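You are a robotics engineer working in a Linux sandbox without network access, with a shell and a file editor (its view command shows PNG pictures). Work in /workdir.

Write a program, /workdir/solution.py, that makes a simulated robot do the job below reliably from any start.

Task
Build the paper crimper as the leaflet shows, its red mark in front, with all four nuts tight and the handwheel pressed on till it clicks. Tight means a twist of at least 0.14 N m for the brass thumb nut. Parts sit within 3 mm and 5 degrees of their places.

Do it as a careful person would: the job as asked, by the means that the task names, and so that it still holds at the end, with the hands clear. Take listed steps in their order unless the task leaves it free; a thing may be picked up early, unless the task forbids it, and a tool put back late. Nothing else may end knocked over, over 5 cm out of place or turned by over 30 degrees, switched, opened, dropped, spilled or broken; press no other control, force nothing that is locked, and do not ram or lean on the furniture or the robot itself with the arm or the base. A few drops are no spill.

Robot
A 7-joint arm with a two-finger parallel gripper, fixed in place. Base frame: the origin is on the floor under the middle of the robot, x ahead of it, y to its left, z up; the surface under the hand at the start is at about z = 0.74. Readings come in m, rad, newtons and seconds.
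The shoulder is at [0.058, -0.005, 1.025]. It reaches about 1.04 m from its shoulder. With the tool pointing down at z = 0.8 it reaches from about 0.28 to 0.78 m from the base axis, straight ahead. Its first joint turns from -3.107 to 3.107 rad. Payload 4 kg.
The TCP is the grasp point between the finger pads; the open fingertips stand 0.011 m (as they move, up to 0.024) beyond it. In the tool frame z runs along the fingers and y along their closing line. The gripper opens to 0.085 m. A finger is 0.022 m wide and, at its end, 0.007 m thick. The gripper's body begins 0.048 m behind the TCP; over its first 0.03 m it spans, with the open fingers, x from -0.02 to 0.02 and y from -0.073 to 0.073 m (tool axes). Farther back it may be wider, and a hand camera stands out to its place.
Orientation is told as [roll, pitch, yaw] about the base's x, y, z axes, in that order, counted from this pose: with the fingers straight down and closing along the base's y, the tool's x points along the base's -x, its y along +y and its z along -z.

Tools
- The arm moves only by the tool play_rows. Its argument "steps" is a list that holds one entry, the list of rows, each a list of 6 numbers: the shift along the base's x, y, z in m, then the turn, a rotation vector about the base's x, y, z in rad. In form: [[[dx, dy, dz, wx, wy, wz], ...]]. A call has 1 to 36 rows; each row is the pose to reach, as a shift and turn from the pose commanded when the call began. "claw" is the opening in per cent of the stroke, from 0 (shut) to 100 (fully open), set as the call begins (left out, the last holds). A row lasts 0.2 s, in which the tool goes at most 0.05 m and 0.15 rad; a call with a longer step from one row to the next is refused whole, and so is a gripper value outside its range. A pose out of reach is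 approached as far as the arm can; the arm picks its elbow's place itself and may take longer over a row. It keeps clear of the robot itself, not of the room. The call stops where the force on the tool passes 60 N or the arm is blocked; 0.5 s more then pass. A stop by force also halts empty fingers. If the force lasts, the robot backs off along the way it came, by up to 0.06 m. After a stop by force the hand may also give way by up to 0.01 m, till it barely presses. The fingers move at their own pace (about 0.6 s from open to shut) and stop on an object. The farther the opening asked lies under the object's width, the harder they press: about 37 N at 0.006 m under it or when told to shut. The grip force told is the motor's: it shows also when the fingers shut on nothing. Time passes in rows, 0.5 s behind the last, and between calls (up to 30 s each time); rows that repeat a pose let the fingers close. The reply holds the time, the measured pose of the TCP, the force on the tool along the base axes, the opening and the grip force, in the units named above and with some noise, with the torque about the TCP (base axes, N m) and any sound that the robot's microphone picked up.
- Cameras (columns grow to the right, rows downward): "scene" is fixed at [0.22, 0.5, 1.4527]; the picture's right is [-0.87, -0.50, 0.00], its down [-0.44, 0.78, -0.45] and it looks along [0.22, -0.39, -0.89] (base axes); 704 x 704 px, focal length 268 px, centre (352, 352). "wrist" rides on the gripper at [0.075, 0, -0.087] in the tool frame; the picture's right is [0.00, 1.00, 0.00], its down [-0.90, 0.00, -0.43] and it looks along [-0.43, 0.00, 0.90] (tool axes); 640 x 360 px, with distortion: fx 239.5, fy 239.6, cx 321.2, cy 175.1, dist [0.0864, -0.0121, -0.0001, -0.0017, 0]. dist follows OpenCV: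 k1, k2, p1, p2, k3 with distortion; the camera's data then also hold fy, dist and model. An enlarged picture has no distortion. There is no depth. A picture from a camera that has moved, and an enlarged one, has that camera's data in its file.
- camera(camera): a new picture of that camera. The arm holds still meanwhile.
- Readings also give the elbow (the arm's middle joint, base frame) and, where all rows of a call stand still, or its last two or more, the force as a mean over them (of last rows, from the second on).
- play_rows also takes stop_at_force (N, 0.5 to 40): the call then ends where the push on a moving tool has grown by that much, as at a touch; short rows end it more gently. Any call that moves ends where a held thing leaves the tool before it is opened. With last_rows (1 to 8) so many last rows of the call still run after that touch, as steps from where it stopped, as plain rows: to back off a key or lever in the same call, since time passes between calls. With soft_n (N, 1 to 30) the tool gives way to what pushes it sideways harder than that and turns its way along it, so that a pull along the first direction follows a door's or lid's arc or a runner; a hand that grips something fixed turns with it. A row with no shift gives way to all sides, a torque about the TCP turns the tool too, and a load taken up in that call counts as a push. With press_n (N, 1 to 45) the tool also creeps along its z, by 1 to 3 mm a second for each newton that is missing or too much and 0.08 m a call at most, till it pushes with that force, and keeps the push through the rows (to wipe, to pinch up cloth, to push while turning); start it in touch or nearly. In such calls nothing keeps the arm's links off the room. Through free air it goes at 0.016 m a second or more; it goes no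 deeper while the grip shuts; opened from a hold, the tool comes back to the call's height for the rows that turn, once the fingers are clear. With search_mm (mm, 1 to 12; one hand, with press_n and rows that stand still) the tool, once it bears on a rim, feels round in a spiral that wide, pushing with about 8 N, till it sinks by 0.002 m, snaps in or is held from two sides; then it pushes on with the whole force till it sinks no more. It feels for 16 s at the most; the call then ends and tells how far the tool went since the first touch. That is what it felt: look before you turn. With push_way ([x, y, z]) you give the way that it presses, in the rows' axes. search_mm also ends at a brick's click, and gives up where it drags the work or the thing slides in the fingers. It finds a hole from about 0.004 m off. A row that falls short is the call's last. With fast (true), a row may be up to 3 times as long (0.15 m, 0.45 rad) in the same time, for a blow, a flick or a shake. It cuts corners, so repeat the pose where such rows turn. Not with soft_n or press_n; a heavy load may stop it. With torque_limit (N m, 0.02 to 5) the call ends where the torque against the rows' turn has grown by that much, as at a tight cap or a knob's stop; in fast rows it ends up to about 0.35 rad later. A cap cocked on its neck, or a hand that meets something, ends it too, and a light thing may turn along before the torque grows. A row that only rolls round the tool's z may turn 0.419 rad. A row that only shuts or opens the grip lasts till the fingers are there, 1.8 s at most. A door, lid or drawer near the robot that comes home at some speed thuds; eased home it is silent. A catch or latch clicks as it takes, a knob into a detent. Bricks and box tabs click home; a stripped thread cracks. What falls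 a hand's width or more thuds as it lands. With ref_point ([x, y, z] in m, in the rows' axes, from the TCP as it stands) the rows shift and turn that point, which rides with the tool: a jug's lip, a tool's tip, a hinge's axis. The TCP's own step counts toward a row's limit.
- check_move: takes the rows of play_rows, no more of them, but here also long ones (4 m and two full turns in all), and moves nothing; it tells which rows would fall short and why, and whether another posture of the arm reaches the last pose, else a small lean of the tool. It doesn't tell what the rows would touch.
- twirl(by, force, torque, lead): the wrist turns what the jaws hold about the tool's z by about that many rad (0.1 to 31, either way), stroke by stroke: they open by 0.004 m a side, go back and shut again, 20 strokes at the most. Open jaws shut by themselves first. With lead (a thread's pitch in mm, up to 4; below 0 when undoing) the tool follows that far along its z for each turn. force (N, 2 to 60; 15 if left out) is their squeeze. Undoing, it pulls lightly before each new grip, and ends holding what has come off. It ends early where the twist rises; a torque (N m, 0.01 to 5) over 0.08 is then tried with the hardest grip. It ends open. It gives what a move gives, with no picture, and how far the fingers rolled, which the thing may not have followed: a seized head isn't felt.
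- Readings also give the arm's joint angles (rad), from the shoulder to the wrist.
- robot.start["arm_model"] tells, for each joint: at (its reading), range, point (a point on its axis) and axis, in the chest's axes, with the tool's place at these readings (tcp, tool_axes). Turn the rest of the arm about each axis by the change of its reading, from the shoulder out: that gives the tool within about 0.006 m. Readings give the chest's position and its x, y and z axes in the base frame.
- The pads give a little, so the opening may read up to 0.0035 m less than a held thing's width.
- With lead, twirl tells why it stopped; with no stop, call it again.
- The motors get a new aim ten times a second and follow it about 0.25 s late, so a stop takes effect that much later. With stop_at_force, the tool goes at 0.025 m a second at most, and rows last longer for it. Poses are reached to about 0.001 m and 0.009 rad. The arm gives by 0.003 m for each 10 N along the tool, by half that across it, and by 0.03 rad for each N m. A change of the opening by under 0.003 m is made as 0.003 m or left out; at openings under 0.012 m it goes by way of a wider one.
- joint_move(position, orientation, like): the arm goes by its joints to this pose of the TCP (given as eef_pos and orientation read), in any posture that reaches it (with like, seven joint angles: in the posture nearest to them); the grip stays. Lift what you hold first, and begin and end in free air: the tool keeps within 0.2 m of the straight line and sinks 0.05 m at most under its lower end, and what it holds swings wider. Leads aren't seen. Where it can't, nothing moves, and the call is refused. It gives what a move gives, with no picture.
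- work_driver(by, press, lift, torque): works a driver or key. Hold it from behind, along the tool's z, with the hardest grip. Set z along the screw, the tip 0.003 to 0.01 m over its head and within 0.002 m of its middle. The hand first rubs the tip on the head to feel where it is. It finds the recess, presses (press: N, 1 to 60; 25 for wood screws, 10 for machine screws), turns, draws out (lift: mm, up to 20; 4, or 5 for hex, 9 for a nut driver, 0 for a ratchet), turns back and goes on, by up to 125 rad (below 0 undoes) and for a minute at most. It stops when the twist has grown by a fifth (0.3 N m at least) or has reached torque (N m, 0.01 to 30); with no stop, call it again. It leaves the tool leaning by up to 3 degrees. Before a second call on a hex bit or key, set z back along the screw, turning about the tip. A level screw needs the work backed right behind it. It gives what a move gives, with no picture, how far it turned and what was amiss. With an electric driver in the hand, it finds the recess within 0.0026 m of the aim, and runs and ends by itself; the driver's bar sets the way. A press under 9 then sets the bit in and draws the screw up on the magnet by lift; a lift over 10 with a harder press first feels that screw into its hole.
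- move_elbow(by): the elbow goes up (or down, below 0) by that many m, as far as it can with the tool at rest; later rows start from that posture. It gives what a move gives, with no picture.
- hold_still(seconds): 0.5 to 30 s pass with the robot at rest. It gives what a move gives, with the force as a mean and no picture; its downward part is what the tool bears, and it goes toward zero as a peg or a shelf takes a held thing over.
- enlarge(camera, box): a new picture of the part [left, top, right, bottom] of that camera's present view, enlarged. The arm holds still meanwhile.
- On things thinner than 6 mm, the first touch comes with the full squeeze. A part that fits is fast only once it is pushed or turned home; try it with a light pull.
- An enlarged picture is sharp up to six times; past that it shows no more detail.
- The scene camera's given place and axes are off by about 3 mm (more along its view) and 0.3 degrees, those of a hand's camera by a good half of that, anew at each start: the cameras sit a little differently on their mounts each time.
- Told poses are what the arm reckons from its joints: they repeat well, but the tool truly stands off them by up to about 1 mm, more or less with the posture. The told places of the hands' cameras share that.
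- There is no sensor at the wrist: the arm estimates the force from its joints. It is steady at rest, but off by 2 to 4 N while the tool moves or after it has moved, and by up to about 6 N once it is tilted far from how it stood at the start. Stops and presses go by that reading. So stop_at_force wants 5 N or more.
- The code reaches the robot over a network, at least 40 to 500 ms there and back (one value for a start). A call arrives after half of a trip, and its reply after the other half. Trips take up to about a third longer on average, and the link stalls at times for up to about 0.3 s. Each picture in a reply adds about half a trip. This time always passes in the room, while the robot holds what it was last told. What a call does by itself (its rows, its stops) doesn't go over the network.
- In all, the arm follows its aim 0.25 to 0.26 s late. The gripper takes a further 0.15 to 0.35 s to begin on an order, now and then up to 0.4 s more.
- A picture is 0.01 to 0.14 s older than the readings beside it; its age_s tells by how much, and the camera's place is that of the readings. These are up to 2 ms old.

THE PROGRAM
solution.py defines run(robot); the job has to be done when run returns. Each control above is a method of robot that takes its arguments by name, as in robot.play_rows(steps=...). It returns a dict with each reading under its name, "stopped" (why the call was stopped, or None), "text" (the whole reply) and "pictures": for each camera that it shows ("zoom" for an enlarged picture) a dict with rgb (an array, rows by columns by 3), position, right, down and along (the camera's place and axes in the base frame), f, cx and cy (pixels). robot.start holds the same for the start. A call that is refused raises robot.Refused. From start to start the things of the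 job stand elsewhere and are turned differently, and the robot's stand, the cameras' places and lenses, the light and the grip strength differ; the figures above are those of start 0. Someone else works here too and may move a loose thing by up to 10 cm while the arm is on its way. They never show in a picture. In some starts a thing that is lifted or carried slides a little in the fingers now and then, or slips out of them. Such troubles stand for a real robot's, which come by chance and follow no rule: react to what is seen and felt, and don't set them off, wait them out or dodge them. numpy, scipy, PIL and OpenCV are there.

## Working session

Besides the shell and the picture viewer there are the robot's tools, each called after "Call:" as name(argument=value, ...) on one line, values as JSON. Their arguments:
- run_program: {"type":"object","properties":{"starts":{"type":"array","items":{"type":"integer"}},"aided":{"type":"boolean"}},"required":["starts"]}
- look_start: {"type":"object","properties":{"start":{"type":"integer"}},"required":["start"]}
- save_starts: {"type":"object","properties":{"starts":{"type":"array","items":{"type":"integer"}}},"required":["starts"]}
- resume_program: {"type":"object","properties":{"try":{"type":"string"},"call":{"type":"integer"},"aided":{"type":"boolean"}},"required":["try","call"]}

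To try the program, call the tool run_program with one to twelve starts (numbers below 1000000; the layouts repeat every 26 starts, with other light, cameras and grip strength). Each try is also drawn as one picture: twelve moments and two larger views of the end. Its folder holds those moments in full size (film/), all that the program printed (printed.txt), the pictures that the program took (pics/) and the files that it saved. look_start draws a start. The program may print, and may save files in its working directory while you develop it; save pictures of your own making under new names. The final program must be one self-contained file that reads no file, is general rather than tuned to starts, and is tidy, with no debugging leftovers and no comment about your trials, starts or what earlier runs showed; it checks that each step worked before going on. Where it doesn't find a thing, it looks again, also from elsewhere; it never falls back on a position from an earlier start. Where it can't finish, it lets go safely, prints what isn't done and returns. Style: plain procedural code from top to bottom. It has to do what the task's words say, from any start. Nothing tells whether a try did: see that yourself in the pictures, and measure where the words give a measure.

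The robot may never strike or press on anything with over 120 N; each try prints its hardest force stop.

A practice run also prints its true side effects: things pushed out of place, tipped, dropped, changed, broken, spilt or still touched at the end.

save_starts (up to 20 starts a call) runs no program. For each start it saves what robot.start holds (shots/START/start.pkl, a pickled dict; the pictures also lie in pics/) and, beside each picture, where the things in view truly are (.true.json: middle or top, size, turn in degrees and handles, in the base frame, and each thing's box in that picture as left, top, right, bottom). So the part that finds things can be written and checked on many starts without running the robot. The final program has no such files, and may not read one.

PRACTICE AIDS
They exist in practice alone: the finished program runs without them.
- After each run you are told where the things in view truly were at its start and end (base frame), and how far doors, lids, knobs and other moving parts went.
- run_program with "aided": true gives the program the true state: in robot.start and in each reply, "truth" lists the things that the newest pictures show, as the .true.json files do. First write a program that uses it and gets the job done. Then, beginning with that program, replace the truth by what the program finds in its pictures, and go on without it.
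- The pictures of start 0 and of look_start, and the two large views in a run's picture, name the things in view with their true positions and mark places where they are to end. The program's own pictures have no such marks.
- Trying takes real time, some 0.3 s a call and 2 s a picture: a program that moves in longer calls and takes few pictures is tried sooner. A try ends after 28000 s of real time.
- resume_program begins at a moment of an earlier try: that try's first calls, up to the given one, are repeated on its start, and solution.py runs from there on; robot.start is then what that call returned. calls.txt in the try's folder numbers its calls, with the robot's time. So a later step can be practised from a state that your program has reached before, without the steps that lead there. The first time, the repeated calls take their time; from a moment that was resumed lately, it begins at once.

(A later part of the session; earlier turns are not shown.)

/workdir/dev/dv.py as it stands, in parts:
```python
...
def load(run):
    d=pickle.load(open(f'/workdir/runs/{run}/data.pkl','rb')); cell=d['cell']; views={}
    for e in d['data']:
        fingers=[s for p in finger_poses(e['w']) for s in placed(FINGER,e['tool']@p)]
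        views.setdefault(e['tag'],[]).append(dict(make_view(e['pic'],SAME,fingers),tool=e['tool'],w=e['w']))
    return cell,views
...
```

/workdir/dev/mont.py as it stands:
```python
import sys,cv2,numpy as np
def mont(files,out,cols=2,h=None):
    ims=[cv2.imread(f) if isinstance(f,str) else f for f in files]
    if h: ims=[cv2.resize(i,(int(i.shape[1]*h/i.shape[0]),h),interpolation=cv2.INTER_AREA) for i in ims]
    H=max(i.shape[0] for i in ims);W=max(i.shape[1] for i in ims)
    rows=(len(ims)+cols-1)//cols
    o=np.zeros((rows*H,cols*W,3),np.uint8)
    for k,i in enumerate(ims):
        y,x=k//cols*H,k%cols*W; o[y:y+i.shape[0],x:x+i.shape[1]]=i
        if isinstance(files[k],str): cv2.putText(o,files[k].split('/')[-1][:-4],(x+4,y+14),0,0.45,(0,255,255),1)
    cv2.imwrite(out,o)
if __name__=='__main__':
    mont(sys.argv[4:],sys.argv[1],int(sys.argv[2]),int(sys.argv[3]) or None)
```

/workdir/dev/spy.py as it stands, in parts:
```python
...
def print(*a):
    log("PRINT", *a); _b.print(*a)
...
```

```bash
cd /workdir; cat src/h_put.py src/i_run.py; cat dev/build.py dev/spy.py dev/show.py dev/dv.py dev/ed.py dev/m.sh dev/lg.sh dev/blob.py dev/e12.py dev/t_plan.py
```

```text
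# ---------------------------------------------------------------- putting parts on
# A seat is the pose on the base that the held part is to take.

TWIST = 0.2


def tool_for(cell, step, seat, left):
    """The tool's pose when the held part has so far left to go to its seat."""
    return cell["base"] @ shift(-left * step["way"]) @ seat @ inverse(cell["held"]["grip"])


def left_to_go(cell, step, seat):
    return (seat - inverse(cell["base"]) @ held_pose(cell))[:3, 3] @ step["way"]


def bring(cell, step, seat, left, pace, force):
    goal = tool_for(cell, step, seat, left)
    return feel_to(cell, goal, pace, force, pivot=(goal @ cell["held"]["grip"])[:3, 3])


def measure_seat(cell, step, seat):
    """Looks past the held part at what it goes onto; gives the seat as that shows it, if it does."""
    above = raised(cell, tool_for(cell, step, seat, step["entry"] + 10))
    inward = np.copysign(60, above[:3, 1] @ (cell["base"] - above)[:3, 3])
    travel(cell, within_reach(cell, raised(cell, above @ shift(-45, inward, 0))))
    anchor, spot = step["anchor"], seat[:3, 3] - step["entry"] * step["way"]
    posts = [foot + height * Z for feet, height in ((STUDS, STUD_TOP), (PINS, PIN_TOP)) for foot in feet]
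    posts = sorted(posts, key=lambda post: np.linalg.norm(post - spot))[:4]
    view = view_of(cell, apply(cell["base"], posts + [spot, spot * (1, 1, 0)]), 14)
    held, parts = solids_of(cell["held"]["kind"], held_pose(cell)), crimper(cell)
    screens = held + solids_in(parts[1:])
    base, match = fit([view], SHAPES["base"], cell["base"], (0.7, 0.7, 0.4, 0.01, 0.01, 0.2), screens=screens, reaches=REACHES[2:])
    show(view, "base", [("base", base)], screens, f"{match:.2f} change {step_between(cell['base'], base) * (1, 1, 1, 57.3, 57.3, 57.3)}")  # DEV
    if anchor:
        view = view_of(cell, apply(base, [spot - 12 * Z]), 30)
        screens = held + solids_in(part for part, built in zip(parts[1:], cell["built"]) if built is not anchor)
        pose, second = fit([view], SHAPES[anchor["kind"]], base @ anchor["pose"], (0.5, 0.5, 0.05, 0.01, 0.01, 0.2),
                           screens=screens, reaches=REACHES[3:])
        show(view, "anchor", [(anchor["kind"], pose)], screens, f"{second:.2f} change {step_between(base @ anchor['pose'], pose) * (1, 1, 1, 57.3, 57.3, 57.3)}")  # DEV
        seat = shift(apply(inverse(base) @ pose @ inverse(anchor["pose"]), step["pose"][:3, 3]) - seat[:3, 3]) @ seat
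        match = max(match, second - 0.15)
    if match < 0.25:
        return None
    cell["base"] = base
    return seat


def line_up(cell, step, seat):
    """Brings the held part to just before where it meets the crimper."""
    entry = step["entry"]
    travel(cell, within_reach(cell, raised(cell, tool_for(cell, step, seat, entry + 10))))
    if measure_grip(cell) < 0.22:
        raise Trouble(f"the {step['kind']} sits askew in the fingers")
    if room_cost(cell, tool_for(cell, step, seat, step["thread"]), cell["held"]["width"], [4], obstacles(cell), -1.5)[1] is None:
        raise Trouble(f"the {step['kind']} has slid too far in the fingers")
    if np.linalg.norm((tool_for(cell, step, seat, entry + 10) - cell["tool"])[:3, 3]) > 12:
        if not bring(cell, step, seat, entry + 10, 5, 10):
            raise Trouble(f"something is in the way of the {step['name']}")
        measure_grip(cell)
    for left in (entry + 5, entry + 1.5):
        bring(cell, step, seat, left, 2, 8)
    log("lined up", (inverse(cell["base"]) @ held_pose(cell) - seat)[:3, 3])  # DEV


def wiggle(cell, step, seat):
    """Circles and twists a part that has caught, pressing it on lightly."""
    left, poses = left_to_go(cell, step, seat), []
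    for i, spoke in enumerate(np.tile(spokes(step["way"], 7), (5, 1))):
        off = shift((0.7 + 0.045 * i) * spoke) @ seat @ turn(step["way"] @ seat[:3, :3], 1.3 * np.sin(1.45 * i))
        poses.append(tool_for(cell, step, off, left - min(1.6, 0.4 * (i + 1))))
    play(cell, [within_reach(cell, pose) for pose in poses + [tool_for(cell, step, seat, left - 1.6)]])


def feel_for_hole(cell, step, seat):
    """Has the arm feel round with a part that has caught, and push it on when it sinks."""
    play(cell, [cell["tool"]] * 2, press_n=10, search_mm=2.5, push_way=(cell["base"][:3, :3] @ step["way"]).tolist())


def slide_on(cell, step, seat):
    """Slides the lined-up part on, slowly where it may catch; tells whether it went all the way."""
    free, end = step["entry"] - step["catch"], step["thread"]
    stages = [(free + 7, 1.2, 8), (free, 1, 8), (end + 4, 4, 12), (end - 5, 0.8, 6)]
    for remedy in (None, wiggle, feel_for_hole, wiggle, feel_for_hole):
        if remedy:
            remedy(cell, step, seat)
        for left, pace, force in stages:
            if left < left_to_go(cell, step, seat) - 2:
                if not bring(cell, step, seat, left, pace, force) or left_to_go(cell, step, seat) > left + 2.5:
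                    break
        log("left", left_to_go(cell, step, seat), (inverse(cell["base"]) @ held_pose(cell) - seat)[:3, 3], cell["force"])  # DEV
        if not holding(cell) or left_to_go(cell, step, seat) < end + 3.5:
            return holding(cell)
    return False


def press_home(cell, step, seat):
    """Presses the wheel on, harder each time; tells whether it has clicked or withstands a light pull."""
    for force in (10, 16, 22):
        if not clicked(cell):
            bring(cell, step, seat, -2 - force / 2.5, 0.5, force)
    return clicked(cell) or not bring(cell, step, seat, 6, 1, 7)


def clicked(cell):
    return any("snap" in sound or "click" in sound for sound in cell["heard"])


def put_on(cell, step, plan):
    seat = shift(-step["thread"] * Z) @ inverse(cell["base"]) @ plan["goal"]
    for _ in range(4):
        measured = measure_seat(cell, step, seat)
        if measured is None:
            find_base(cell)
            continue
        line_up(cell, step, measured)
        cell["heard"] = []
        if slide_on(cell, step, measured) and (step["kind"] != "handwheel" or press_home(cell, step, measured)):
            cell["wheel fast"] = step["kind"] == "handwheel"
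            let_go(cell, plan["release"])
            return
        if not holding(cell) or not bring(cell, step, measured, step["entry"] + 10, 4, 20):
            break
    raise Trouble(f"the {step['name']} did not go on")


def find_on_crimper(cell, step):
    """The step's part as it shows at its place or on the way there; None if it doesn't."""
    kind, screens = step["kind"], solids_in(crimper(cell))
    seat, way = cell["base"] @ step["pose"], cell["base"][:3, :3] @ step["way"]
    for angle in (None, -50, 50):
        if angle is not None:
            travel(cell, raised(cell, viewpoint(cell, seat[:3, 3], 220, heading(seat[:, 3]) + angle)), STROKE)
        corners = corners_of(solids_of(kind, seat))
        view = view_of(cell, np.vstack([corners, corners - (step["entry"] if angle else step["thread"]) * way]), 10)
        found = []
        for left in range(0, int(step["entry"]) + 1, 3):
            pose, _ = fit([view], SHAPES[kind], shift(-left * way) @ seat, (0.6, 0.6, 1, 1, 1, 1), screens=screens, reaches=REACHES[3:])
            score = evidence(view, kind, pose, screens) - 0.1 * (left > step["thread"])
            left = (seat - pose)[:3, 3] @ way
            found.append({"kind": kind, "pose": pose, "score": score, "left": left, "way out": (left - step["entry"] - 5) * way})
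        part = max(found, key=lambda part: part["score"])
        show(view, "check", [(kind, part["pose"])], screens, f"{part['score']:.2f} left {part['left']:.1f} off {step_between(seat, part['pose']) * (1, 1, 1, 57.3, 57.3, 57.3)} {np.array([p['score'] for p in found])}")  # DEV
        if part["score"] > 0.2:
            return part
    return None


def is_on(cell, step, part):
    return bool(part) and part["left"] < step["thread"] + 4 and (step["kind"] != "handwheel" or cell["wheel fast"])


def tighten(cell, step):
    """Stands the hand upright round the nut on its stud and turns it till the twist is reached."""
    middle = apply(cell["base"], step["pose"][:3, 3] + (fingertip(22) - 0.5) * Z)
    travel(cell, within_reach(cell, tool_at(middle + 22 * Z, stance(cell, cell["tool"])[0])), 32)
    stopped = None
    for _ in range(12):
        upright = tool_at(middle, stance(cell, cell["tool"], cell["last_joint"])[0])
        if not feel_to(cell, upright, 2, 8) and not is_at(cell, upright, 2.5):
            raise Trouble(f"the fingers met something on the way to the {step['name']}")
        stopped = command(cell, "twirl", by=7.8, lead=1, force=15, torque=TWIST)
        log("twirl", stopped, cell["robot"].last["text"].splitlines()[12:15], "off", cell["tool"][:3, 3] - middle)  # DEV
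        if stopped:
            break
    draw_back(cell)
    nut = find_on_crimper(cell, step)
    if "torque asked" not in (stopped or "") or not nut or nut["left"] > 3:
        raise Trouble(f"the {step['name']} is not tight")


# ---------------------------------------------------------------- the job

def new_cell(robot):
    start = robot.start
    wrist = start["pictures"]["wrist"]
    cell = dict(robot=robot, held=None, built=[], loose=[], holders=None, heard=[], correction=SAME, cast=np.zeros(2),
                shoulder=1000 * np.add(start["arm_model"]["point"][1], start["chest position"]),
                lens=dict(f=wrist["f"], centre=np.array([wrist["cx"], wrist["cy"]])))
    cell["wheel fast"] = False
    take_in(cell, start)
    cell["mount"] = inverse(cell["tool"]) @ camera_pose(wrist)
    return cell


def free_hand(cell):
    """Empties and raises the hand after a mishap; a part that it still holds is put back."""
    if holding(cell) and feel_to(cell, raised(cell, cell["tool"]), 5, 20):
        try:
            set_down(cell, cell["held"]["origin"])
        except Trouble:
            if holding(cell):
                feel_to(cell, shift(-150 * Z) @ cell["tool"], 3, 6)
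    cell["held"] = None
    if cell["width"] < STROKE - 2:
        set_opening(cell, cell["width"] + 8)
    if raised(cell, cell["tool"])[2, 3] > cell["tool"][2, 3] + 1:
        feel_to(cell, cell["tool"] @ shift(-20 * Z), 5, 15)
        feel_to(cell, raised(cell, cell["tool"]), 5, 20)


def attempt(cell, step, afresh):
    """One try at a step; afresh, it first looks where everything now is."""
    part = None
    if afresh:
        free_hand(cell)
        find_base(cell)
        part = find_on_crimper(cell, step)
    if not part and (afresh or not cell["loose"]):
        survey(cell)
        for t in cell["loose"]: log("   ", t["kind"], ps(t["pose"]), round(t["score"], 2))  # DEV
    if not is_on(cell, step, part):
        things = [part] if part else [thing for thing in cell["loose"] if thing["kind"] == step["kind"]]
        put_on(cell, step, fetch(cell, step, things))
        part = find_on_crimper(cell, step)
        if not is_on(cell, step, part):
            raise Trouble(f"the {step['name']} is not in its place")
    if step["thread"]:
        tighten(cell, step)


def persist(action, ways):
    """Tries the action in one way after the other till it goes through."""
    for way in ways:
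        try:
            return action(way)
        except (Trouble, ValueError, cv2.error) as trouble:
            mishap = trouble
            print("TROUBLE", len(CELL[0]['built']), trouble if isinstance(trouble, Trouble) else _tb.format_exc()); checkpoint(CELL[0], f"{len(CELL[0]['built'])}t{CELL[0]['robot'].n}")  # DEV
    raise Trouble(mishap)


def run(robot):
    robot = Spy(robot)  # DEV
    cell = new_cell(robot)
    CELL[0] = cell  # DEV
    try:
        persist(functools.partial(get_bearings, cell), (0, -60, 110, -50))
        for step in STEPS:
            checkpoint(cell, len(cell["built"])); log("=====", step["name"])  # DEV
            persist(functools.partial(attempt, cell, step), [False] + [True] * 6)
            cell["built"].append(step)
        print("The paper crimper is built.")
    except Trouble as trouble:
        print(f"Stopped because {trouble}. Not done:", ", ".join(step["name"] for step in STEPS[len(cell["built"]):]))
    if "base" in cell:
        with contextlib.suppress(Trouble):
            free_hand(cell)
            play(cell, leg(cell, cell["tool"], within_reach(cell, shift(80 * Z) @ cell["tool"])))
import sys,glob
s=''.join(open(f).read() for f in sorted(glob.glob('/workdir/src/*.py')))
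if len(sys.argv)==1: s=''.join(l for l in s.splitlines(True) if not l.rstrip().endswith('# DEV'))
for f in sys.argv[1:]: s+=open('/workdir/dev/'+f).read() if f.endswith('.py') else f+'\n'
compile(s,'solution.py','exec')
open('/workdir/solution.py','w').write(s); print(len(s.split('\n')),'lines')


# ================= development only =================
import builtins as _b, pickle as _pk, time as _t, traceback as _tb
_log = open("log.txt", "w")
_T0 = _t.time()
def log(*a):
    _b.print(f"[{_t.time()-_T0:6.0f}]", *a, file=_log, flush=True)
def print(*a):
    log("PRINT", *a); _b.print(*a)
import warnings; warnings.filterwarnings("ignore")
np.set_printoptions(precision=2, suppress=True, linewidth=200)
def ps(P): return f"{P[:3,3].round(2)} rpy {Rotation.from_matrix(P[:3,:3]).as_euler('xyz',degrees=True).round(1)}"
_STD = ('clock','eef_pos','orientation','ft_force','moment','gripper_width','grasp_force','joint angles','elbow','chest position','chest axes',"joints allow a turn about the tool's z of")
class Spy:
    def __init__(self, robot):
        self._r = robot; self.start = robot.start; self.Refused = robot.Refused; self.n = 0
    def __getattr__(self, name):
        def call(**kw):
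            self.n += 1
            short = {k: (f"{len(v[0])} rows to {(np.array(v[0][-1])*[1000,1000,1000,57.3,57.3,57.3]).round(1)}" if k == 'steps' else v) for k, v in kw.items()}
            try:
                r = getattr(self._r, name)(**kw)
            except self.Refused as e:
                log(f"#{self.n}", name, short, "REFUSED", e); raise
            if 'eef_pos' in r:
                extra = [l for l in r['text'].split('\n') if l.split(':')[0] not in _STD]
                log(f"#{self.n}", name, short, f"-> t={r['clock']} p={(1000*np.array(r['eef_pos'])).round(1)} o={np.degrees(r['orientation']).round(1)} F={r['ft_force']} M={r['moment']} w={1000*r['gripper_width']:.1f} g={r['grasp_force']} q={r['joint angles']}", r['stopped'] or '', extra or '')
            else:
                log(f"#{self.n}", name, short, [(k, p['rgb'].shape, p['f']) for k, p in r.get('pictures', {}).items()])
            self.last = r
            return r
        return call
import os as _os
_shown = [0]
def show(view, tag, items, screens=(), text=""):
    _shown[0] += 1
    im = np.clip(view['image'][:, :, ::-1] * 1.15, 0, 255).astype(np.uint8).copy()
    for kind, pose in items:
        pts, n, gap, w = match_edges(view, SHAPES[kind] if isinstance(kind, str) else kind, pose, 0.35, screens)
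        for u, ww in zip(project(view, pts)[0], w):
            cv2.circle(im, (int(u[0] * 16), int(u[1] * 16)), 14, (0, 255, 0) if ww > 0.3 else (0, 0, 255), -1, cv2.LINE_AA, 4)
    cv2.putText(im, f"{_shown[0]} {tag} {text[:5]}", (4, 18), 0, .6, (0, 255, 255), 2)
    cv2.imwrite(f"v{_shown[0]:03d}_{tag}.jpg", im, [cv2.IMWRITE_JPEG_QUALITY, 85])
    v = dict(view); v['image'] = view['image'].astype(np.float16)
    if KEEP: _pk.dump(dict(view=v, items=items, screens=screens, cell={k: x for k, x in CELL[0].items() if k != 'robot'}), open(f"v{_shown[0]:03d}_{tag}.pkl", 'wb'))
    log(f"v{_shown[0]:03d}", tag, [(k if isinstance(k, str) else 'shape', ps(p)) for k, p in items], text)
KEEP = True
CELL = [None]
def checkpoint(cell, name):
    log("CHECKPOINT", name, "call", cell['robot'].n)
    _pk.dump(dict(n=cell['robot'].n, cell={k: v for k, v in cell.items() if k != 'robot'}), open(f"cp_{name}.pkl", 'wb'))
def restore(robot, blob):
    import base64, zlib
    d = _pk.loads(zlib.decompress(base64.b64decode(blob))); cell = d['cell']; cell['robot'] = robot; robot.n = d['n']
    cell['built'] = [next(s for s in STEPS if s['name'] == b['name']) for b in cell['built']]
    CELL[0] = cell
    return cell
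import sys,glob,pickle,json,time; sys.path.insert(0,'/workdir/dev')
from mont import mont
for _f in sorted(glob.glob('/workdir/src/*.py')): exec(compile(open(_f).read(),_f,'exec'))
import warnings; warnings.filterwarnings("ignore")
np.set_printoptions(precision=2,suppress=True,linewidth=170)
def canvas(view,gain=1.15): return np.clip(view['image'][:,:,::-1]*gain,0,255).astype(np.uint8).copy()
def draw(view,shape,pose,im=None,screens=(),label=None):
    if im is None: im=canvas(view)
    pts,n,gap,w=match_edges(view,shape,pose,0.35,screens)
    for u,ww in zip(project(view,pts)[0],w):
        cv2.circle(im,(int(u[0]*16),int(u[1]*16)),12,(0,255,0) if ww>0.3 else (0,0,255),-1,cv2.LINE_AA,4)
    if label: cv2.putText(im,label,tuple(int(x) for x in project(view,pose[:3,3])[0]),0,.4,(0,255,255),1)
    return im
def ps(P): return f"{P[:3,3].round(1)} rpy {Rotation.from_matrix(P[:3,:3]).as_euler('xyz',degrees=True).round(1)}"
def load(run):
    d=pickle.load(open(f'/workdir/runs/{run}/data.pkl','rb')); cell=d['cell']; views={}
    for e in d['data']:
        fingers=[s for p in finger_poses(e['w']) for s in placed(FINGER,e['tool']@p)]
        views.setdefault(e['tag'],[]).append(dict(make_view(e['pic'],SAME,fingers),tool=e['tool'],w=e['w']))
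    return cell,views
def truth(s):
    out=[]
    for f in glob.glob(f'/workdir/shots/{s}/pics/*.true.json'):
        for t in json.load(open(f))['things']:
            if not any(t['name']==o['name'] and t['centre']==o['centre'] for o in out): out.append(t)
    return out
def lv(run,n):
    d=pickle.load(open(glob.glob(f'/workdir/runs/{run}/v{n:03d}_*.pkl')[0],'rb')); d['view']['image']=d['view']['image'].astype(np.float32); return d
DEG=np.array((1,1,1,57.3,57.3,57.3))
def log(*a): pass
def show(*a): pass
def sub(f,a,b):
    f='/workdir/src/'+f; s=open(f).read(); assert s.count(a)==1,(f,a,s.count(a)); open(f,'w').write(s.replace(a,b))
def func(f,name,new):
    """replace a top-level function"""
    import re
    f='/workdir/src/'+f; s=open(f).read()
    m=re.search(r'^(@[^\n]*\n)?def '+name+r'\(.*?(?=\n\n\n|\Z)',s,re.S|re.M); assert m,name
    new=new.strip('\n')
    if new: s=s[:m.start()]+new+('\n' if m.end()==len(s) else '')+s[m.end():]
    else: s=s[:m.start()-2]+s[m.end()+1:]
    open(f,'w').write(s)
#!/bin/bash
# m.sh run cols height n1 n2 ...
r=$1; c=$2; h=$3; shift 3; f=""
for n in "$@"; do f="$f $(ls /workdir/runs/$r/v$(printf %03d $n)_*.jpg 2>/dev/null)"; done
rm -f /tmp/a.png; python3 /workdir/dev/mont.py /tmp/a.png $c $h $f
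#!/bin/bash
# lg.sh run from to [calls]  : compact log
f=/workdir/runs/$1/log.txt
sed -n "/$2/,/$3/p" $f | { if [ -z "$4" ]; then grep -v "^\[ *[0-9]*\] #"; else grep -v "enlarge"; fi; } | sed -E "s/ q=\[[^]]*\]//; s/play_rows \{'steps': //; s/'stop_at_force'/saf/; s/np.float64//; s/^\[ *[0-9]*\] //; s/\[\('[a-z ]*', '//; s/'\)\]//; s/  +/ /g; s/\[ /[/g; s/the force on the tool changed by as much as asked/FORCE/; s/([0-9]\.[0-9][0-9])[0-9]+/\1/g" | cut -c1-${W:-220}
import sys,base64,zlib
print("BLOB=%r"%base64.b64encode(zlib.compress(open(f'/workdir/runs/{sys.argv[1]}/cp_{sys.argv[2]}.pkl','rb').read())).decode())
def wiggle2(cell, step, seat, size=2.2, press=1.6, yaw=1.3):
    way = cell["base"][:3, :3] @ step["way"]
    left = left_to_go(cell, step, seat)
    poses = [shift(growth * size * spoke) @ tool_for(cell, step, seat @ turn(Z, yaw * np.sin(i * 1.45)), left - press * min(1, (i + 1) / 4))
             for i, (growth, spoke) in enumerate(zip(np.linspace(0.3, 1, 35), np.tile(spokes(way, 7), (5, 1))))]
    play(cell, [within_reach(cell, pose) for pose in poses + [tool_for(cell, step, seat, left - press)]])
def search(cell, step, seat):
    play(cell, [cell['tool']] * 2, press_n=10, search_mm=2.5, push_way=[0, 0, -1])
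def run(robot):
    robot=Spy(robot)
    try:
        cell=restore(robot,BLOB)
        step=STEPS[1]
        plan=fetch(cell,step,[t for t in cell['loose'] if t['kind']==step['kind']])
        seat=measure_seat(cell,step,inverse(cell['base'])@plan['goal']); line_up(cell,step,seat)
        bring(cell,step,seat,75,1.2,8)
        methods={'circle':lambda s:wiggle(cell,step,s),'yaw':lambda s:wiggle2(cell,step,s),'noyaw':lambda s:wiggle2(cell,step,s,yaw=0),'search':lambda s:search(cell,step,s)}
        rng=np.random.default_rng(1)
        for k in range(12):
            off=shift(0.8*spokes(Z,12)[k])@seat@turn(Z,rng.normal()*0.4)
            for name,m in methods.items():
                bring(cell,step,off,78,4,25)
                if bring(cell,step,off,67,1,8) and left_to_go(cell,step,seat)<69.5:
                    log('RES',k,name,'free'); continue
                a=left_to_go(cell,step,seat); t=robot.last['clock']; m(off); b=left_to_go(cell,step,seat); t=robot.last['clock']-t
                if b>69: bring(cell,step,off,66,1,8)
                log('RES',k,name,round(a,1),round(b,1),round(left_to_go(cell,step,seat),1),round(t),'OK' if left_to_go(cell,step,seat)<69.5 else 'STUCK')
        measure_grip(cell)
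    except Exception:
        log(_tb.format_exc()); print(_tb.format_exc()[-300:])
exec(open('/workdir/dev/dv.py').read())
def describe(cell,step,p,t0):
    a=p['thing']['pose']@p['grasp']; b=p['goal']@p['grasp']
    return f"{step['name']}: c{p['cost']:.0f} w{p['width']} gap{p['gap']}/{p['release']} tilt {angle_between(a[:3,2],-Z):.0f}+{angle_between(within_reach(cell,a)[:3,2],a[:3,2]):.0f}/{angle_between(b[:3,2],-Z):.0f} wind {stance(cell,a)[2]:.0f}/{stance(cell,b)[2]:.0f} tip {apply(inverse(cell['base'])@b,fingertip(p['width'])*Z)[2]:.0f} {'' if p['direct'] else 'SETDOWN up=%.0f'%p['goal'][2,2]} ({time.time()-t0:.0f}s)"
def go(cell,step,thing,out,verbose):
    for k in range(3):
        t0=time.time(); p=choose_plan(cell,step,thing)
        if p is None: out.append(f"{step['name']}: NONE ({time.time()-t0:.0f}s) {ps(thing['pose'])}"); return
        if verbose or k or p['cost']>13 or not p['direct'] or time.time()-t0>6: out.append(describe(cell,step,p,t0))
        if p['direct']: cell['loose']=[t for t in cell['loose'] if t is not thing]; return
        thing['pose']=unspun(step['kind'],resting(step['kind'],levelled(step['kind'],p['goal']),cell['mat'][2,3]))
if __name__=='__main__':
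  for s in sys.argv[1:]:
    out=[]
    if ':' in s:
        run,n=s.split(':'); d=lv(run,int(n)); cell=d['cell']; kind,pose=d['items'][0]
        cell['built']=STEPS[:len(cell['built'])]
        thing=min(cell['loose'],key=lambda t:np.linalg.norm(t['pose']-pose)); thing['pose']=pose
        go(cell,STEPS[len(cell['built'])],thing,out,True)
    else:
        cell=pickle.load(open(f'/tmp/cell{s}.pkl','rb'))
        cell['holders']=[so for t in cell['loose'] for so in holders_of(t)]
        for t in cell['loose']:
            if t['kind'] in('thumb nut','guide peg') and abs(t['pose'][2,2])>.9: t['pose']=resting(t['kind'],shift(t['pose'][:3,3]),floor_under(cell,t['pose'][:3,3]))
        for step in STEPS:
            go(cell,step,[t for t in cell['loose'] if t['kind']==step['kind']][0],out,False)
            cell['built'].append(step)
    print('START',s,'\n   '.join(['']+out),flush=True)
```

```bash
cd /workdir; for s in 4 10; do echo "== $s"; W=260 dev/lg.sh 018_start$s "===== lower left" "===== lower right" | grep -i "gold"; W=260 dev/lg.sh 018_start$s "===== gold roller" "===== left cap"; done; python3 - <<'E'
import json,glob
for s in (4,10):
    for f in glob.glob(f'/workdir/shots/{s}/pics/*.true.json'):
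        for t in json.load(open(f))['things']:
            if 'gold' in t['name']: print(s,t)
E
```

```text
== 4
 gold roller [315.02 300.81 762.92] rpy [-0. 90. -45.2] 0.7
===== gold roller
v045 look [315.28 301.02 763.86] rpy [180. 89.8 -45.1] 0.61 moved [0.26 0.21 0.94]
plan {'width': 31, 'cost': (5.02), 'gap': 14, 'release': 8, 'direct': True}
v046 look [315.87 300.21 762.94] rpy [180. 90. -45.] 0.53 moved [0.59 -0.81 -0.93]
v047 base [452.58 431.44 760.8 ] rpy [0. -0. -45.1] 0.62 change [0.11 0.13 -0.03 -0. -0. 0.05]
v048 grip [452.2 431.62 876.96] rpy [-172. 89.5 142.7] 0.64 #1 change [-0.88 0.06 -0.61 -0. -0.67 0.06]
v049 grip [452.64 431.67 850.79] rpy [88.4 89.8 43.1] 0.86 #0 change [-0. 0.02 0. 0. -0.04 -0. ]
lined up [-0.52 0.83 22.25]
left -0.15 [0.23 -0.06 -0.15] [-1.6 -2.5 -0.7]
v050 check [452.89 431.35 818.86] rpy [-2. 89.9 -47.1] 0.61 left -0.4 off [0.31 -0.09 -0.44 -0.04 -0.04 -0.04] [0.61 0.21 0.13 0.33 0.32 0.31 0.26 0.23]
CHECKPOINT 8 call 262
===== left cap
== 10
 gold roller [350.66 406.84 764.49] rpy [-180. 90. 134.9] 0.72
===== gold roller
v049 look [350.4 407.04 765.13] rpy [-180. 89. -45.] 0.58 moved [-0.55 0.49 0.66]
plan {'width': 31, 'cost': (4.77), 'gap': 14, 'release': 8, 'direct': True}
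v050 look [350.69 406.72 764.49] rpy [-180. 90. -45.1] 0.54 moved [0.29 -0.32 -0.64]
v051 base [488.23 536.9 762.45] rpy [0. 0. -45.2] 0.33 change [0.02 0.29 -0. 0. -0. -0.02]
v052 grip [490.3 534.49 878.09] rpy [-169.7 88.8 145.3] 0.71 #2 change [3.21 0.08 0.21 0. -1.38 -0.03]
v053 grip [489.38 536.2 853.75] rpy [8.8 89.3 -36.4] 0.65 #2 change [1.2 0.1 -1.42 -0.02 0.61 0.03]
lined up [-0.49 0.68 22.82]
left 20.13 [-0.03 0.04 20.14] [-0.5 0.9 3.4]
left 13.24 [1.35 -0.56 13.24] [-0.2 -0.1 0.7]
left 2.34 [5.31 0.24 2.34] [0.5 1.8 -3.2]
v054 check [489.23 536.41 820.86] rpy [17.7 89.7 -27.7] 0.66 left -0.1 off [1. -0.49 -0.09 -0.15 -0.27 -0.11] [0.66 0.41 0.43 0.39 0.43 0.43 0.4 0.35]
CHECKPOINT 8 call 271
===== left cap
4 {'name': 'gold fluted roller', 'centre': [0.323, 0.292, 0.765], 'size': [0.031, 0.031, 0.2], 'yaw': 45.0, 'tilt': 90, 'foot_top_z': [0.746, 0.784], 'box': [290, -10, 392, 103]}
4 {'name': 'gold fluted roller', 'centre': [0.323, 0.292, 0.765], 'size': [0.031, 0.031, 0.2], 'yaw': 45.0, 'tilt': 90, 'foot_top_z': [0.746, 0.784], 'box': [370, 327, 399, 392]}
10 {'name': 'gold fluted roller', 'centre': [0.358, 0.398, 0.765], 'size': [0.031, 0.031, 0.2], 'yaw': 45.0, 'tilt': 90, 'foot_top_z': [0.746, 0.784], 'box': [296, 92, 390, 181]}
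10 {'name': 'gold fluted roller', 'centre': [0.358, 0.398, 0.765], 'size': [0.031, 0.031, 0.2], 'yaw': 45.0, 'tilt': 90, 'foot_top_z': [0.746, 0.784], 'box': [303, 398, 326, 481]}
```

```bash
cd /workdir; W=260 dev/lg.sh 018_start14 "===== gold roller" "===== left cap" 1 | head -40;  W=260 dev/lg.sh 018_start8 "===== left peg" "Stopped" | head -60
```

```text
===== gold roller
#231 '9 rows to [-214.2 -101.3 2. 7.2 -7. -1.4]', 'claw': 100.0} -> t=462.8 p=[325.2 310.5 887.1] o=[0. 10. -136.5] F=[1.5, -0.7, -1.4] M=[0.13, 0.31, -0.01] w=85.1 g=0.1 
v046 look [349.65 335.85 763.28] rpy [-180. 90. 135.3] 0.59 moved [0.03 0.09 -0.18]
plan {'width': 31, 'cost': (4.63), 'gap': 14, 'release': 8, 'direct': True}
#233 '15 rows to [24.7 25.2 -1.2 -11.2 0. 91.4]', 'claw': 52.94} -> t=468.6 p=[342.6 330.5 885.9] o=[0.1 2.4 -67. ] F=[0.7, -0.3, 0.0] M=[0.08, 0.15, -0.05] w=45.1 g=0.1 ['out of reach, approached as far as the arm can: row 12 (row 12: joint 6, 7 at its end (1
#234 '6 rows to [7.1 5.4 -0.3 -2.1 -1.3 22.3]', 'claw': 52.94} -> t=469.8 p=[341.8 329.9 886.5] o=[0.2 2.3 -66.6] F=[0.8, 0.1, -0.1] M=[0.05, 0.18, -0.08] w=45.1 g=0.0 ['out of reach, approached as far as the arm can: row 3 (row 3: joint 6, 7 at its end (1 is 
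#235 '6 rows to [7.9 6. -0.9 -2. -1.2 21.9]', 'claw': 52.94} -> t=471.1 p=[340.6 330.4 886.2] o=[0.2 2.3 -66.6] F=[0.8, 0.8, -1.8] M=[0.0, 0.16, -0.07] w=45.1 g=0.0 ['out of reach, approached as far as the arm can: row 3 (row 3: joint 6, 7 at its end (1 is at 
PRINT TROUBLE 7 the hand did not get there (out of reach)
CHECKPOINT 7t235 call 235
#236 '1 rows to [0. 0. 0. 0. 0. 0.]', 'claw': 62.47} -> t=472.2 p=[340.9 330.2 886.4] o=[0.6 1.9 -66.5] F=[0.7, 0.2, -0.4] M=[0.07, 0.16, -0.08] w=53.2 g=0.1 ['mean force: [0.64, 0.45, -0.76]']
#237 '19 rows to [83.2 142.8 135.1 8.3 -5.2 -119.4]'} -> t=476.7 p=[423.9 473.3 1021.8] o=[0. 10.3 173.8] F=[0.4, -1.4, -0.7] M=[0.11, -0.03, 0.0] w=53.2 g=0.1 
#239 '16 rows to [67.3 -70. 0.1 -0.3 0.2 99.8]'} -> t=480.6 p=[482.2 412.6 1021.3] o=[-0.2 10.2 -100.5] F=[0.6, -0.2, 0.1] M=[-0.06, 0.16, -0.04] w=53.2 g=0.0 ['out of reach, approached as far as the arm can: row 14 (row 14: joint 7 at its end (1 is at the sho
#240 '5 rows to [8.7 -9.4 0.2 -0.2 -0.2 14.2]'} -> t=482.0 p=[482.1 412.3 1021.2] o=[-0.2 10.2 -100.1] F=[0.8, 0.0, -1.3] M=[0.03, 0.11, -0.03] w=53.2 g=0.1 ['out of reach, approached as far as the arm can: row 3 (row 3: joint 6, 7 at its end (1 is at the shou
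#241 '5 rows to [8.8 -9.1 0.3 -0.2 -0.2 13.8]'} -> t=483.4 p=[480.8 411.4 1021.5] o=[-0.2 10.1 -100. ] F=[0.5, 0.6, -0.2] M=[-0.03, 0.23, -0.08] w=53.2 g=0.0 ['out of reach, approached as far as the arm can: row 3 (row 3: joint 6, 7 at its end (1 is at the sho
PRINT TROUBLE 7 the hand did not get there (out of reach)
CHECKPOINT 7t241 call 241
#242 '1 rows to [0. 0. 0. 0. 0. 0.]', 'claw': 72.0} -> t=484.7 p=[481. 411.3 1021.5] o=[-0.2 10.1 -99.6] F=[0.7, -0.4, 0.9] M=[0.09, 0.22, -0.08] w=61.2 g=0.0 ['mean force: [0.63, -0.22, 0.67]']
#243 '15 rows to [-56.9 61.7 0. -0.3 -0.1 -86.7]'} -> t=488.4 p=[423.9 473.2 1020.9] o=[0.3 9.8 173.6] F=[-0.5, -1.5, 0.2] M=[0.17, -0.01, 0.09] w=61.2 g=0.2 
#245 '16 rows to [67.6 -70.2 0.4 0.3 -0. 100.1]'} -> t=492.3 p=[482.8 412. 1021. ] o=[0. 10.2 -100.5] F=[0.7, -1.2, 0.2] M=[0.09, 0.17, -0.01] w=61.2 g=0.1 ['out of reach, approached as far as the arm can: row 14 (row 14: joint 7 at its end (1 is at the should
#246 '5 rows to [8.1 -8.8 0.5 -0.2 0. 14.3]'} -> t=493.6 p=[481.4 411.4 1020.9] o=[0. 10.3 -99.6] F=[0.1, -1.0, -1.7] M=[0.14, 0.11, -0.03] w=61.2 g=0.0 ['out of reach, approached as far as the arm can: row 3 (row 3: joint 6, 7 at its end (1 is at the shoulder
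#247 '5 rows to [9.5 -8.2 0.6 -0.3 0. 13.3]'} -> t=494.9 p=[480.9 411.7 1021. ] o=[0.1 10.2 -99.6] F=[-0.4, 0.2, -1.7] M=[-0.02, -0.02, -0.08] w=61.2 g=0.1 ['out of reach, approached as far as the arm can: row 3 (row 3: joint 6, 7 at its end (1 is at the shoul
PRINT TROUBLE 7 the hand did not get there (out of reach)
CHECKPOINT 7t247 call 247
#248 '1 rows to [0. 0. 0. 0. 0. 0.]', 'claw': 81.41} -> t=496.2 p=[480.9 411.7 1021.1] o=[0.1 10.2 -99.6] F=[-0.1, 0.1, -1.7] M=[-0.01, 0.02, -0.08] w=69.3 g=0.0 ['mean force: [-0.24, 0.17, -1.68]']
#249 '15 rows to [-56.8 61.3 0.4 -0. 0.2 -86.6]'} -> t=499.9 p=[424.2 471.9 1020.7] o=[0. 10.2 173.8] F=[-0.3, -2.1, 0.4] M=[0.25, -0.1, 0.12] w=69.3 g=0.1 
#251 '16 rows to [66.9 -68.9 0.8 -0.2 0.1 99.8]'} -> t=503.8 p=[482.2 412.7 1021.6] o=[-0.1 10. -100.2] F=[-0.9, -0.9, -1.8] M=[0.13, -0.03, -0.12] w=69.3 g=0.1 ['out of reach, approached as far as the arm can: row 14 (row 14: joint 7 at its end (1 is at the s
#252 '5 rows to [8.7 -9.5 -0.1 -0. -0.1 14. ]'} -> t=505.2 p=[480.6 412.1 1021.2] o=[0.1 10. -99.7] F=[0.7, 0.5, -2.2] M=[-0.08, 0.13, -0.05] w=69.3 g=0.1 ['out of reach, approached as far as the arm can: row 3 (row 3: joint 6, 7 at its end (1 is at the should
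#253 '5 rows to [10.3 -8.9 0.3 -0. 0.1 13.5]'} -> t=506.5 p=[480.8 411.8 1021. ] o=[0.3 10. -99.7] F=[0.1, -1.2, -1.5] M=[0.1, 0.07, -0.01] w=69.3 g=0.0 ['out of reach, approached as far as the arm can: row 3 (row 3: joint 6, 7 at its end (1 is at the shoulder
PRINT TROUBLE 7 the hand did not get there (out of reach)
CHECKPOINT 7t253 call 253
#254 '1 rows to [0. 0. 0. 0. 0. 0.]', 'claw': 90.94} -> t=507.7 p=[480.4 411.3 1020.9] o=[0.3 10. -99.2] F=[0.2, -0.3, -1.2] M=[-0.03, 0.12, -0.05] w=77.3 g=0.1 ['mean force: [0.27, -0.6, -1.01]']
#255 '15 rows to [-56.3 61.7 0.6 0.2 0.2 -87. ]'} -> t=511.4 p=[423.9 473.1 1021.6] o=[0. 10.2 173.5] F=[0.5, -0.5, -1.4] M=[0.1, 0.17, -0.08] w=77.3 g=0.1 
#257 '16 rows to [67.4 -69.8 0.2 -0.2 0.2 100.1]'} -> t=515.4 p=[481.8 412.4 1020.9] o=[-0.1 9.8 -100.3] F=[-0.3, -0.3, -1.2] M=[0.01, 0.04, -0.11] w=77.3 g=0.1 ['out of reach, approached as far as the arm can: row 14 (row 14: joint 7 at its end (1 is at the s
#258 '5 rows to [9.1 -9.2 0.6 0.2 -0.1 14. ]'} -> t=516.7 p=[482.2 412.5 1021.7] o=[-0.1 10.1 -99.9] F=[0.9, -0.7, -0.5] M=[0.11, 0.2, -0.02] w=77.3 g=0.0 ['out of reach, approached as far as the arm can: row 3 (row 3: joint 6, 7 at its end (1 is at the should
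#259 '5 rows to [8.7 -9.3 -0.2 -0.1 -0.1 13.7]'} -> t=518.0 p=[481.1 411.7 1021.5] o=[0. 10. -99.9] F=[1.3, -0.7, -0.7] M=[0.08, 0.29, -0.05] w=77.3 g=0.0 ['out of reach, approached as far as the arm can: row 3 (row 3: joint 6, 7 at its end (1 is at the should
PRINT TROUBLE 7 the hand did not get there (out of reach)
CHECKPOINT 7t259 call 259
#260 '1 rows to [0. 0. 0. 0. 0. 0.]', 'claw': 100.0} -> t=519.3 p=[481.1 411.7 1021.3] o=[0. 10. -99.9] F=[1.3, -0.8, -0.7] M=[0.08, 0.28, -0.06] w=85.1 g=0.1 ['mean force: [1.29, -0.78, -0.68]']
#261 '15 rows to [-57. 61.3 0.2 -0. 0. -86.3]'} -> t=523.0 p=[424.7 473. 1021.8] o=[0. 9.9 173.8] F=[-1.1, -0.5, 0.4] M=[-0.01, -0.16, -0.11] w=85.1 g=0.1 
#263 '16 rows to [66.6 -69.8 -0.2 -0. -0.1 99.8]'} -> t=526.9 p=[481.7 412.7 1020.8] o=[0. 10.1 -100.6] F=[1.3, -0.8, -0.5] M=[0.12, 0.43, -0.03] w=85.1 g=0.1 ['out of reach, approached as far as the arm can: row 14 (row 14: joint 7 at its end (1 is at the sho
===== left peg
v086 look [585.81 344.12 766.94] rpy [-179.6 -0.6 -42.6] 0.91 moved [-0.15 -0.77 0.17]
plan None
v087 look [425.21 216.28 767.54] rpy [-179.9 -0.4 -42.5] 0.93 moved [-0.06 -0.63 0.77]
plan None
PRINT TROUBLE 15 no guide peg was found that the hand can take
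CHECKPOINT 15t439 call 439
v088 refind [419.18 454.77 762.51] rpy [0. -0. -43.] 0.35 [0.35] change [1.3 0.62 -0.08 0. -0. -0. ]
v089 refind [419.18 454.77 762.51] rpy [0. -0. -43.] 0.35 [0.35] change [1.3 0.62 -0.08 0. -0. -0. ]
v090 check [358.45 451.25 810.51] rpy [0. -0. -43.] 0.00 left 0.0 off [-0. 0.03 0. 0. -0.01 -0. ] [0. -0.1 -0.1 -0.1 -0.1]
v091 check [358.54 451.2 810.52] rpy [-0. 0. -43.] 0.00 left 0.0 off [0.09 -0.02 0.01 0.01 0.02 0. ] [0. -0.1 -0.1 -0.1 -0.1]
v092 check [358.46 451.23 810.5 ] rpy [0. -0. -43.] 0.00 left -0.0 off [0. 0. -0.01 -0. 0. -0. ] [0. -0.1 -0.1 -0.1 -0.1]
 guide peg [425.28 217.01 766.77] rpy [0. 0. -39.6] 0.76
 guide peg [583.17 344.83 754.57] rpy [-180. -0. -54.4] 0.47
 peg stand [443.66 197.43 759.28] rpy [-9.4 -12.8 -46.8] 0.48
 peg stand [407.99 230.51 760.3 ] rpy [-11.1 -19.3 -45.4] 0.48
v093 look [585.75 343.97 766.77] rpy [0. -0. -59.] 0.87 moved [2.59 -0.86 12.2 ]
plan {'width': 14, 'cost': (4.46), 'gap': 14, 'release': 8, 'direct': True}
v094 look [585.4 344. 766.9] rpy [2.7 1.1 -60.3] 0.91 moved [-0.35 0.03 0.13]
v095 base [418.61 454.28 762.59] rpy [0. -0. -42.9] 0.29 change [-0.57 -0.49 0.08 0. -0. 0.07]
v096 anchor [388.05 421.4 783.08] rpy [0. -0. -43.] 0.56 change [-0.59 -0.66 -0.01 -0. 0. -0.03]
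v097 grip [357.33 450.56 880.97] rpy [-1.2 -0.6 -42.9] 0.68 #1 change [0.35 -0.02 0.24 -0. -1.31 0. ]
v098 grip [357.96 450.52 832.5 ] rpy [0.2 -0.2 -42.9] 0.66 #0 change [0. -0. -0. -0.01 -0.01 -0. ]
lined up [0.35 0.06 13.97]
left -0.62 [-0.22 -0.14 -0.62] [2. -1. 1.5]
v099 check [357.17 450.2 811.03] rpy [-0.1 0. -42.9] 0.69 left 0.4 off [-0.72 -0.47 0.45 -0.05 0.09 -0.01] [0.69 0.54 0.31 0. -0. ]
CHECKPOINT 16 call 486
===== right peg
v100 look [424.95 216.37 767.34] rpy [-179.9 -0.5 -39.6] 0.91 moved [-0.33 -0.64 0.57]
plan None
PRINT TROUBLE 16 no guide peg was found that the hand can take
CHECKPOINT 16t488 call 488
v101 refind [418.86 454.61 762.5 ] rpy [0. -0. -43.] 0.34 [0.34] change [0.24 0.33 -0.08 0. -0. -0. ]
v102 refind [418.86 454.61 762.5 ] rpy [0. -0. -43.] 0.34 [0.34] change [0.24 0.33 -0.08 0. -0. -0. ]
v103 check [419.61 393.8 810.5 ] rpy [0. -0. -43.] 0.00 left 0.0 off [0.04 0.01 0. 0.01 -0.02 0. ] [0. -0.1 -0.1 -0.1 -0.1]
v104 check [419.54 393.78 810.49] rpy [0. -0. -43.] 0.00 left -0.0 off [-0.04 -0.01 -0.01 0. -0.01 -0. ] [0. -0.1 -0.1 -0.1 -0.1]
v105 check [419.49 393.79 810.5 ] rpy [0. -0. -43.] 0.00 left 0.0 off [-0.08 0. 0. -0. -0.02 -0. ] [0. -0.1 -0.1 -0.1 -0.1]
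 guide peg [425.02 216.71 766.77] rpy [-0. 0. -31.2] 0.79
 peg stand [407.79 230.29 760.25] rpy [-10.9 -19.1 -45.8] 0.5
 peg stand [443.56 197.11 759.3 ] rpy [-8.9 -13.5 -46.3] 0.49
v106 look [424.77 216.39 767.4 ] rpy [-180. -0.6 -31.2] 0.91 moved [-0.25 -0.32 0.63]
plan None
PRINT TROUBLE 16 no guide peg was found that the hand can take
CHECKPOINT 16t511 call 511
v107 refind [418.85 454.47 762.42] rpy [0. -0. -43.1] 0.39 [0.39] change [-0.01 -0.14 -0.08 0. -0. -0. ]
v108 refind [418.85 454.47 762.42] rpy [0. -0. -43.1] 0.39 [0.39] change [-0.01 -0.14 -0.08 0. -0. -0. ]
v109 check [419.41 393.67 810.42] rpy [0. 0. -43.1] 0.00 left -0.0 off [0.01 0.02 -0. 0.01 -0. 0. ] [0. -0.1 -0.1 -0.1 -0.1]
v110 check [419.44 393.67 810.42] rpy [-0. -0. -43.1] 0.00 left 0.0 off [0.03 0.03 0. -0.01 0.01 -0. ] [0. -0.1 -0.1 -0.1 -0.1]
v111 check [419.39 393.62 810.41] rpy [0. -0. -43.1] 0.00 left -0.0 off [-0.01 -0.02 -0.01 0.01 -0. 0. ] [0. -0.1 -0.1 -0.1 -0.1]
 guide peg [424.93 216.69 766.77] rpy [0. -0. -39.4] 0.7
 peg stand [443.29 197.15 759.37] rpy [-9.8 -13.1 -46.5] 0.47
 peg stand [407.49 230.25 758.92] rpy [-6.5 13.4 -39.7] 0.46
v112 look [424.67 216.37 767.24] rpy [-179.9 -0.6 -35.8] 0.93 moved [-0.26 -0.32 0.47]
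plan None
PRINT TROUBLE 16 no guide peg was found that the hand can take
CHECKPOINT 16t534 call 534
v113 refind [418.91 454.39 762.35] rpy [0. -0. -42.9] 0.39 [0.39] change [0.06 -0.08 -0.08 0. -0. 0. ]
v114 refind [418.91 454.39 762.35] rpy [0. -0. -42.9] 0.39 [0.39] change [0.06 -0.08 -0.08 0. -0. 0. ]
v115 check [419.65 393.58 810.33] rpy [0. -0. -42.9] 0.00 left -0.0 off [-0.02 0.02 -0.01 -0.01 0. -0. ] [0. -0.1 -0.1 -0.1 -0.1]
v116 check [419.73 393.54 810.34] rpy [0. 0. -42.9] 0.00 left -0.0 off [0.06 -0.02 -0. 0.01 0.02 0. ] [0. -0.1 -0.1 -0.1 -0.1]
```

```bash
cd /workdir; python3 - <<'E'
import subprocess
E
dev/m.sh 018_start8 3 330 86 87 93 100 106 95; cp /tmp/a.png /tmp/b.png; python3 dev/mont.py /tmp/a.png 2 420 runs/018_start4/v045_look.jpg runs/018_start4/v046_look.jpg runs/018_start10/v049_look.jpg runs/018_start10/v050_look.jpg  runs/018_start4/v050_check.jpg runs/018_start10/v054_check.jpg; grep -n "#2[0-9][0-9] " runs/018_start14/log.txt | sed -n 26,40p | cut -c1-600 | grep -o "#2[0-9]* \|q=\[[^]]*\]\|o=\[[^]]*\]\|row [0-9]*: .*"
```

```text
#225 
o=[   0.1    0.2 -134.8]
q=[0.321, 1.234, -1.223, 0.998, -2.039, -1.478, 2.693]
#226 
o=[   0.3   -0.1 -134.8]
q=[0.326, 1.241, -1.22, 0.99, -2.035, -1.482, 2.697]
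row 11: the force on the tool changed by as much as was asked; the commanded pose now lies on the row's line, as far along as the tool got ["stopped in row 11: the force on the tool changed by as much as was asked; the commanded pose now lies on the row's line, as far along as the tool got"]
#227 
o=[   0.3   -0.1 -134.8]
q=[0.326, 1.241, -1.22, 0.988, -2.035, -1.482, 2.697]
#228 
o=[   0.3   -0.1 -134.8]
q=[0.333, 1.206, -1.234, 0.96, -2.056, -1.527, 2.714]
#229 
o=[   0.3   -0.1 -134.7]
q=[0.344, 1.178, -1.244, 0.923, -2.072, -1.569, 2.731]
#230 
#231 
o=[   0.    10.  -136.5]
q=[0.017, 0.836, -1.419, 2.025, -2.042, -1.089, 1.981]
#232 
#233 
o=[  0.1   2.4 -67. ]
q=[0.227, 1.564, -2.108, 1.789, -1.702, -2.051, 3.061]
row 12: joint 6, 7 at its end (1 is at the shoulder); short by 0.004 m and 0.122 rad)']
#234 
o=[  0.2   2.3 -66.6]
q=[0.229, 1.56, -2.107, 1.794, -1.705, -2.049, 3.063]
row 3: joint 6, 7 at its end (1 is at the shoulder); short by 0.004 m and 0.122 rad)']
#235 
o=[  0.2   2.3 -66.6]
q=[0.229, 1.56, -2.105, 1.794, -1.705, -2.049, 3.06]
row 3: joint 6, 7 at its end (1 is at the shoulder); short by 0.004 m and 0.122 rad)']
#236 
o=[  0.6   1.9 -66.5]
q=[0.232, 1.557, -2.101, 1.798, -1.703, -2.051, 3.056]
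#237 
o=[  0.   10.3 173.8]
q=[0.543, 1.026, -1.494, 0.986, -1.89, -1.819, 1.51]
#238 
#239 
o=[  -0.2   10.2 -100.5]
q=[0.283, 1.278, -2.066, 1.103, -1.62, -1.96, 3.056]
row 14: joint 7 at its end (1 is at the shoulder); short by 0.006 m and 0.105 rad)']
```

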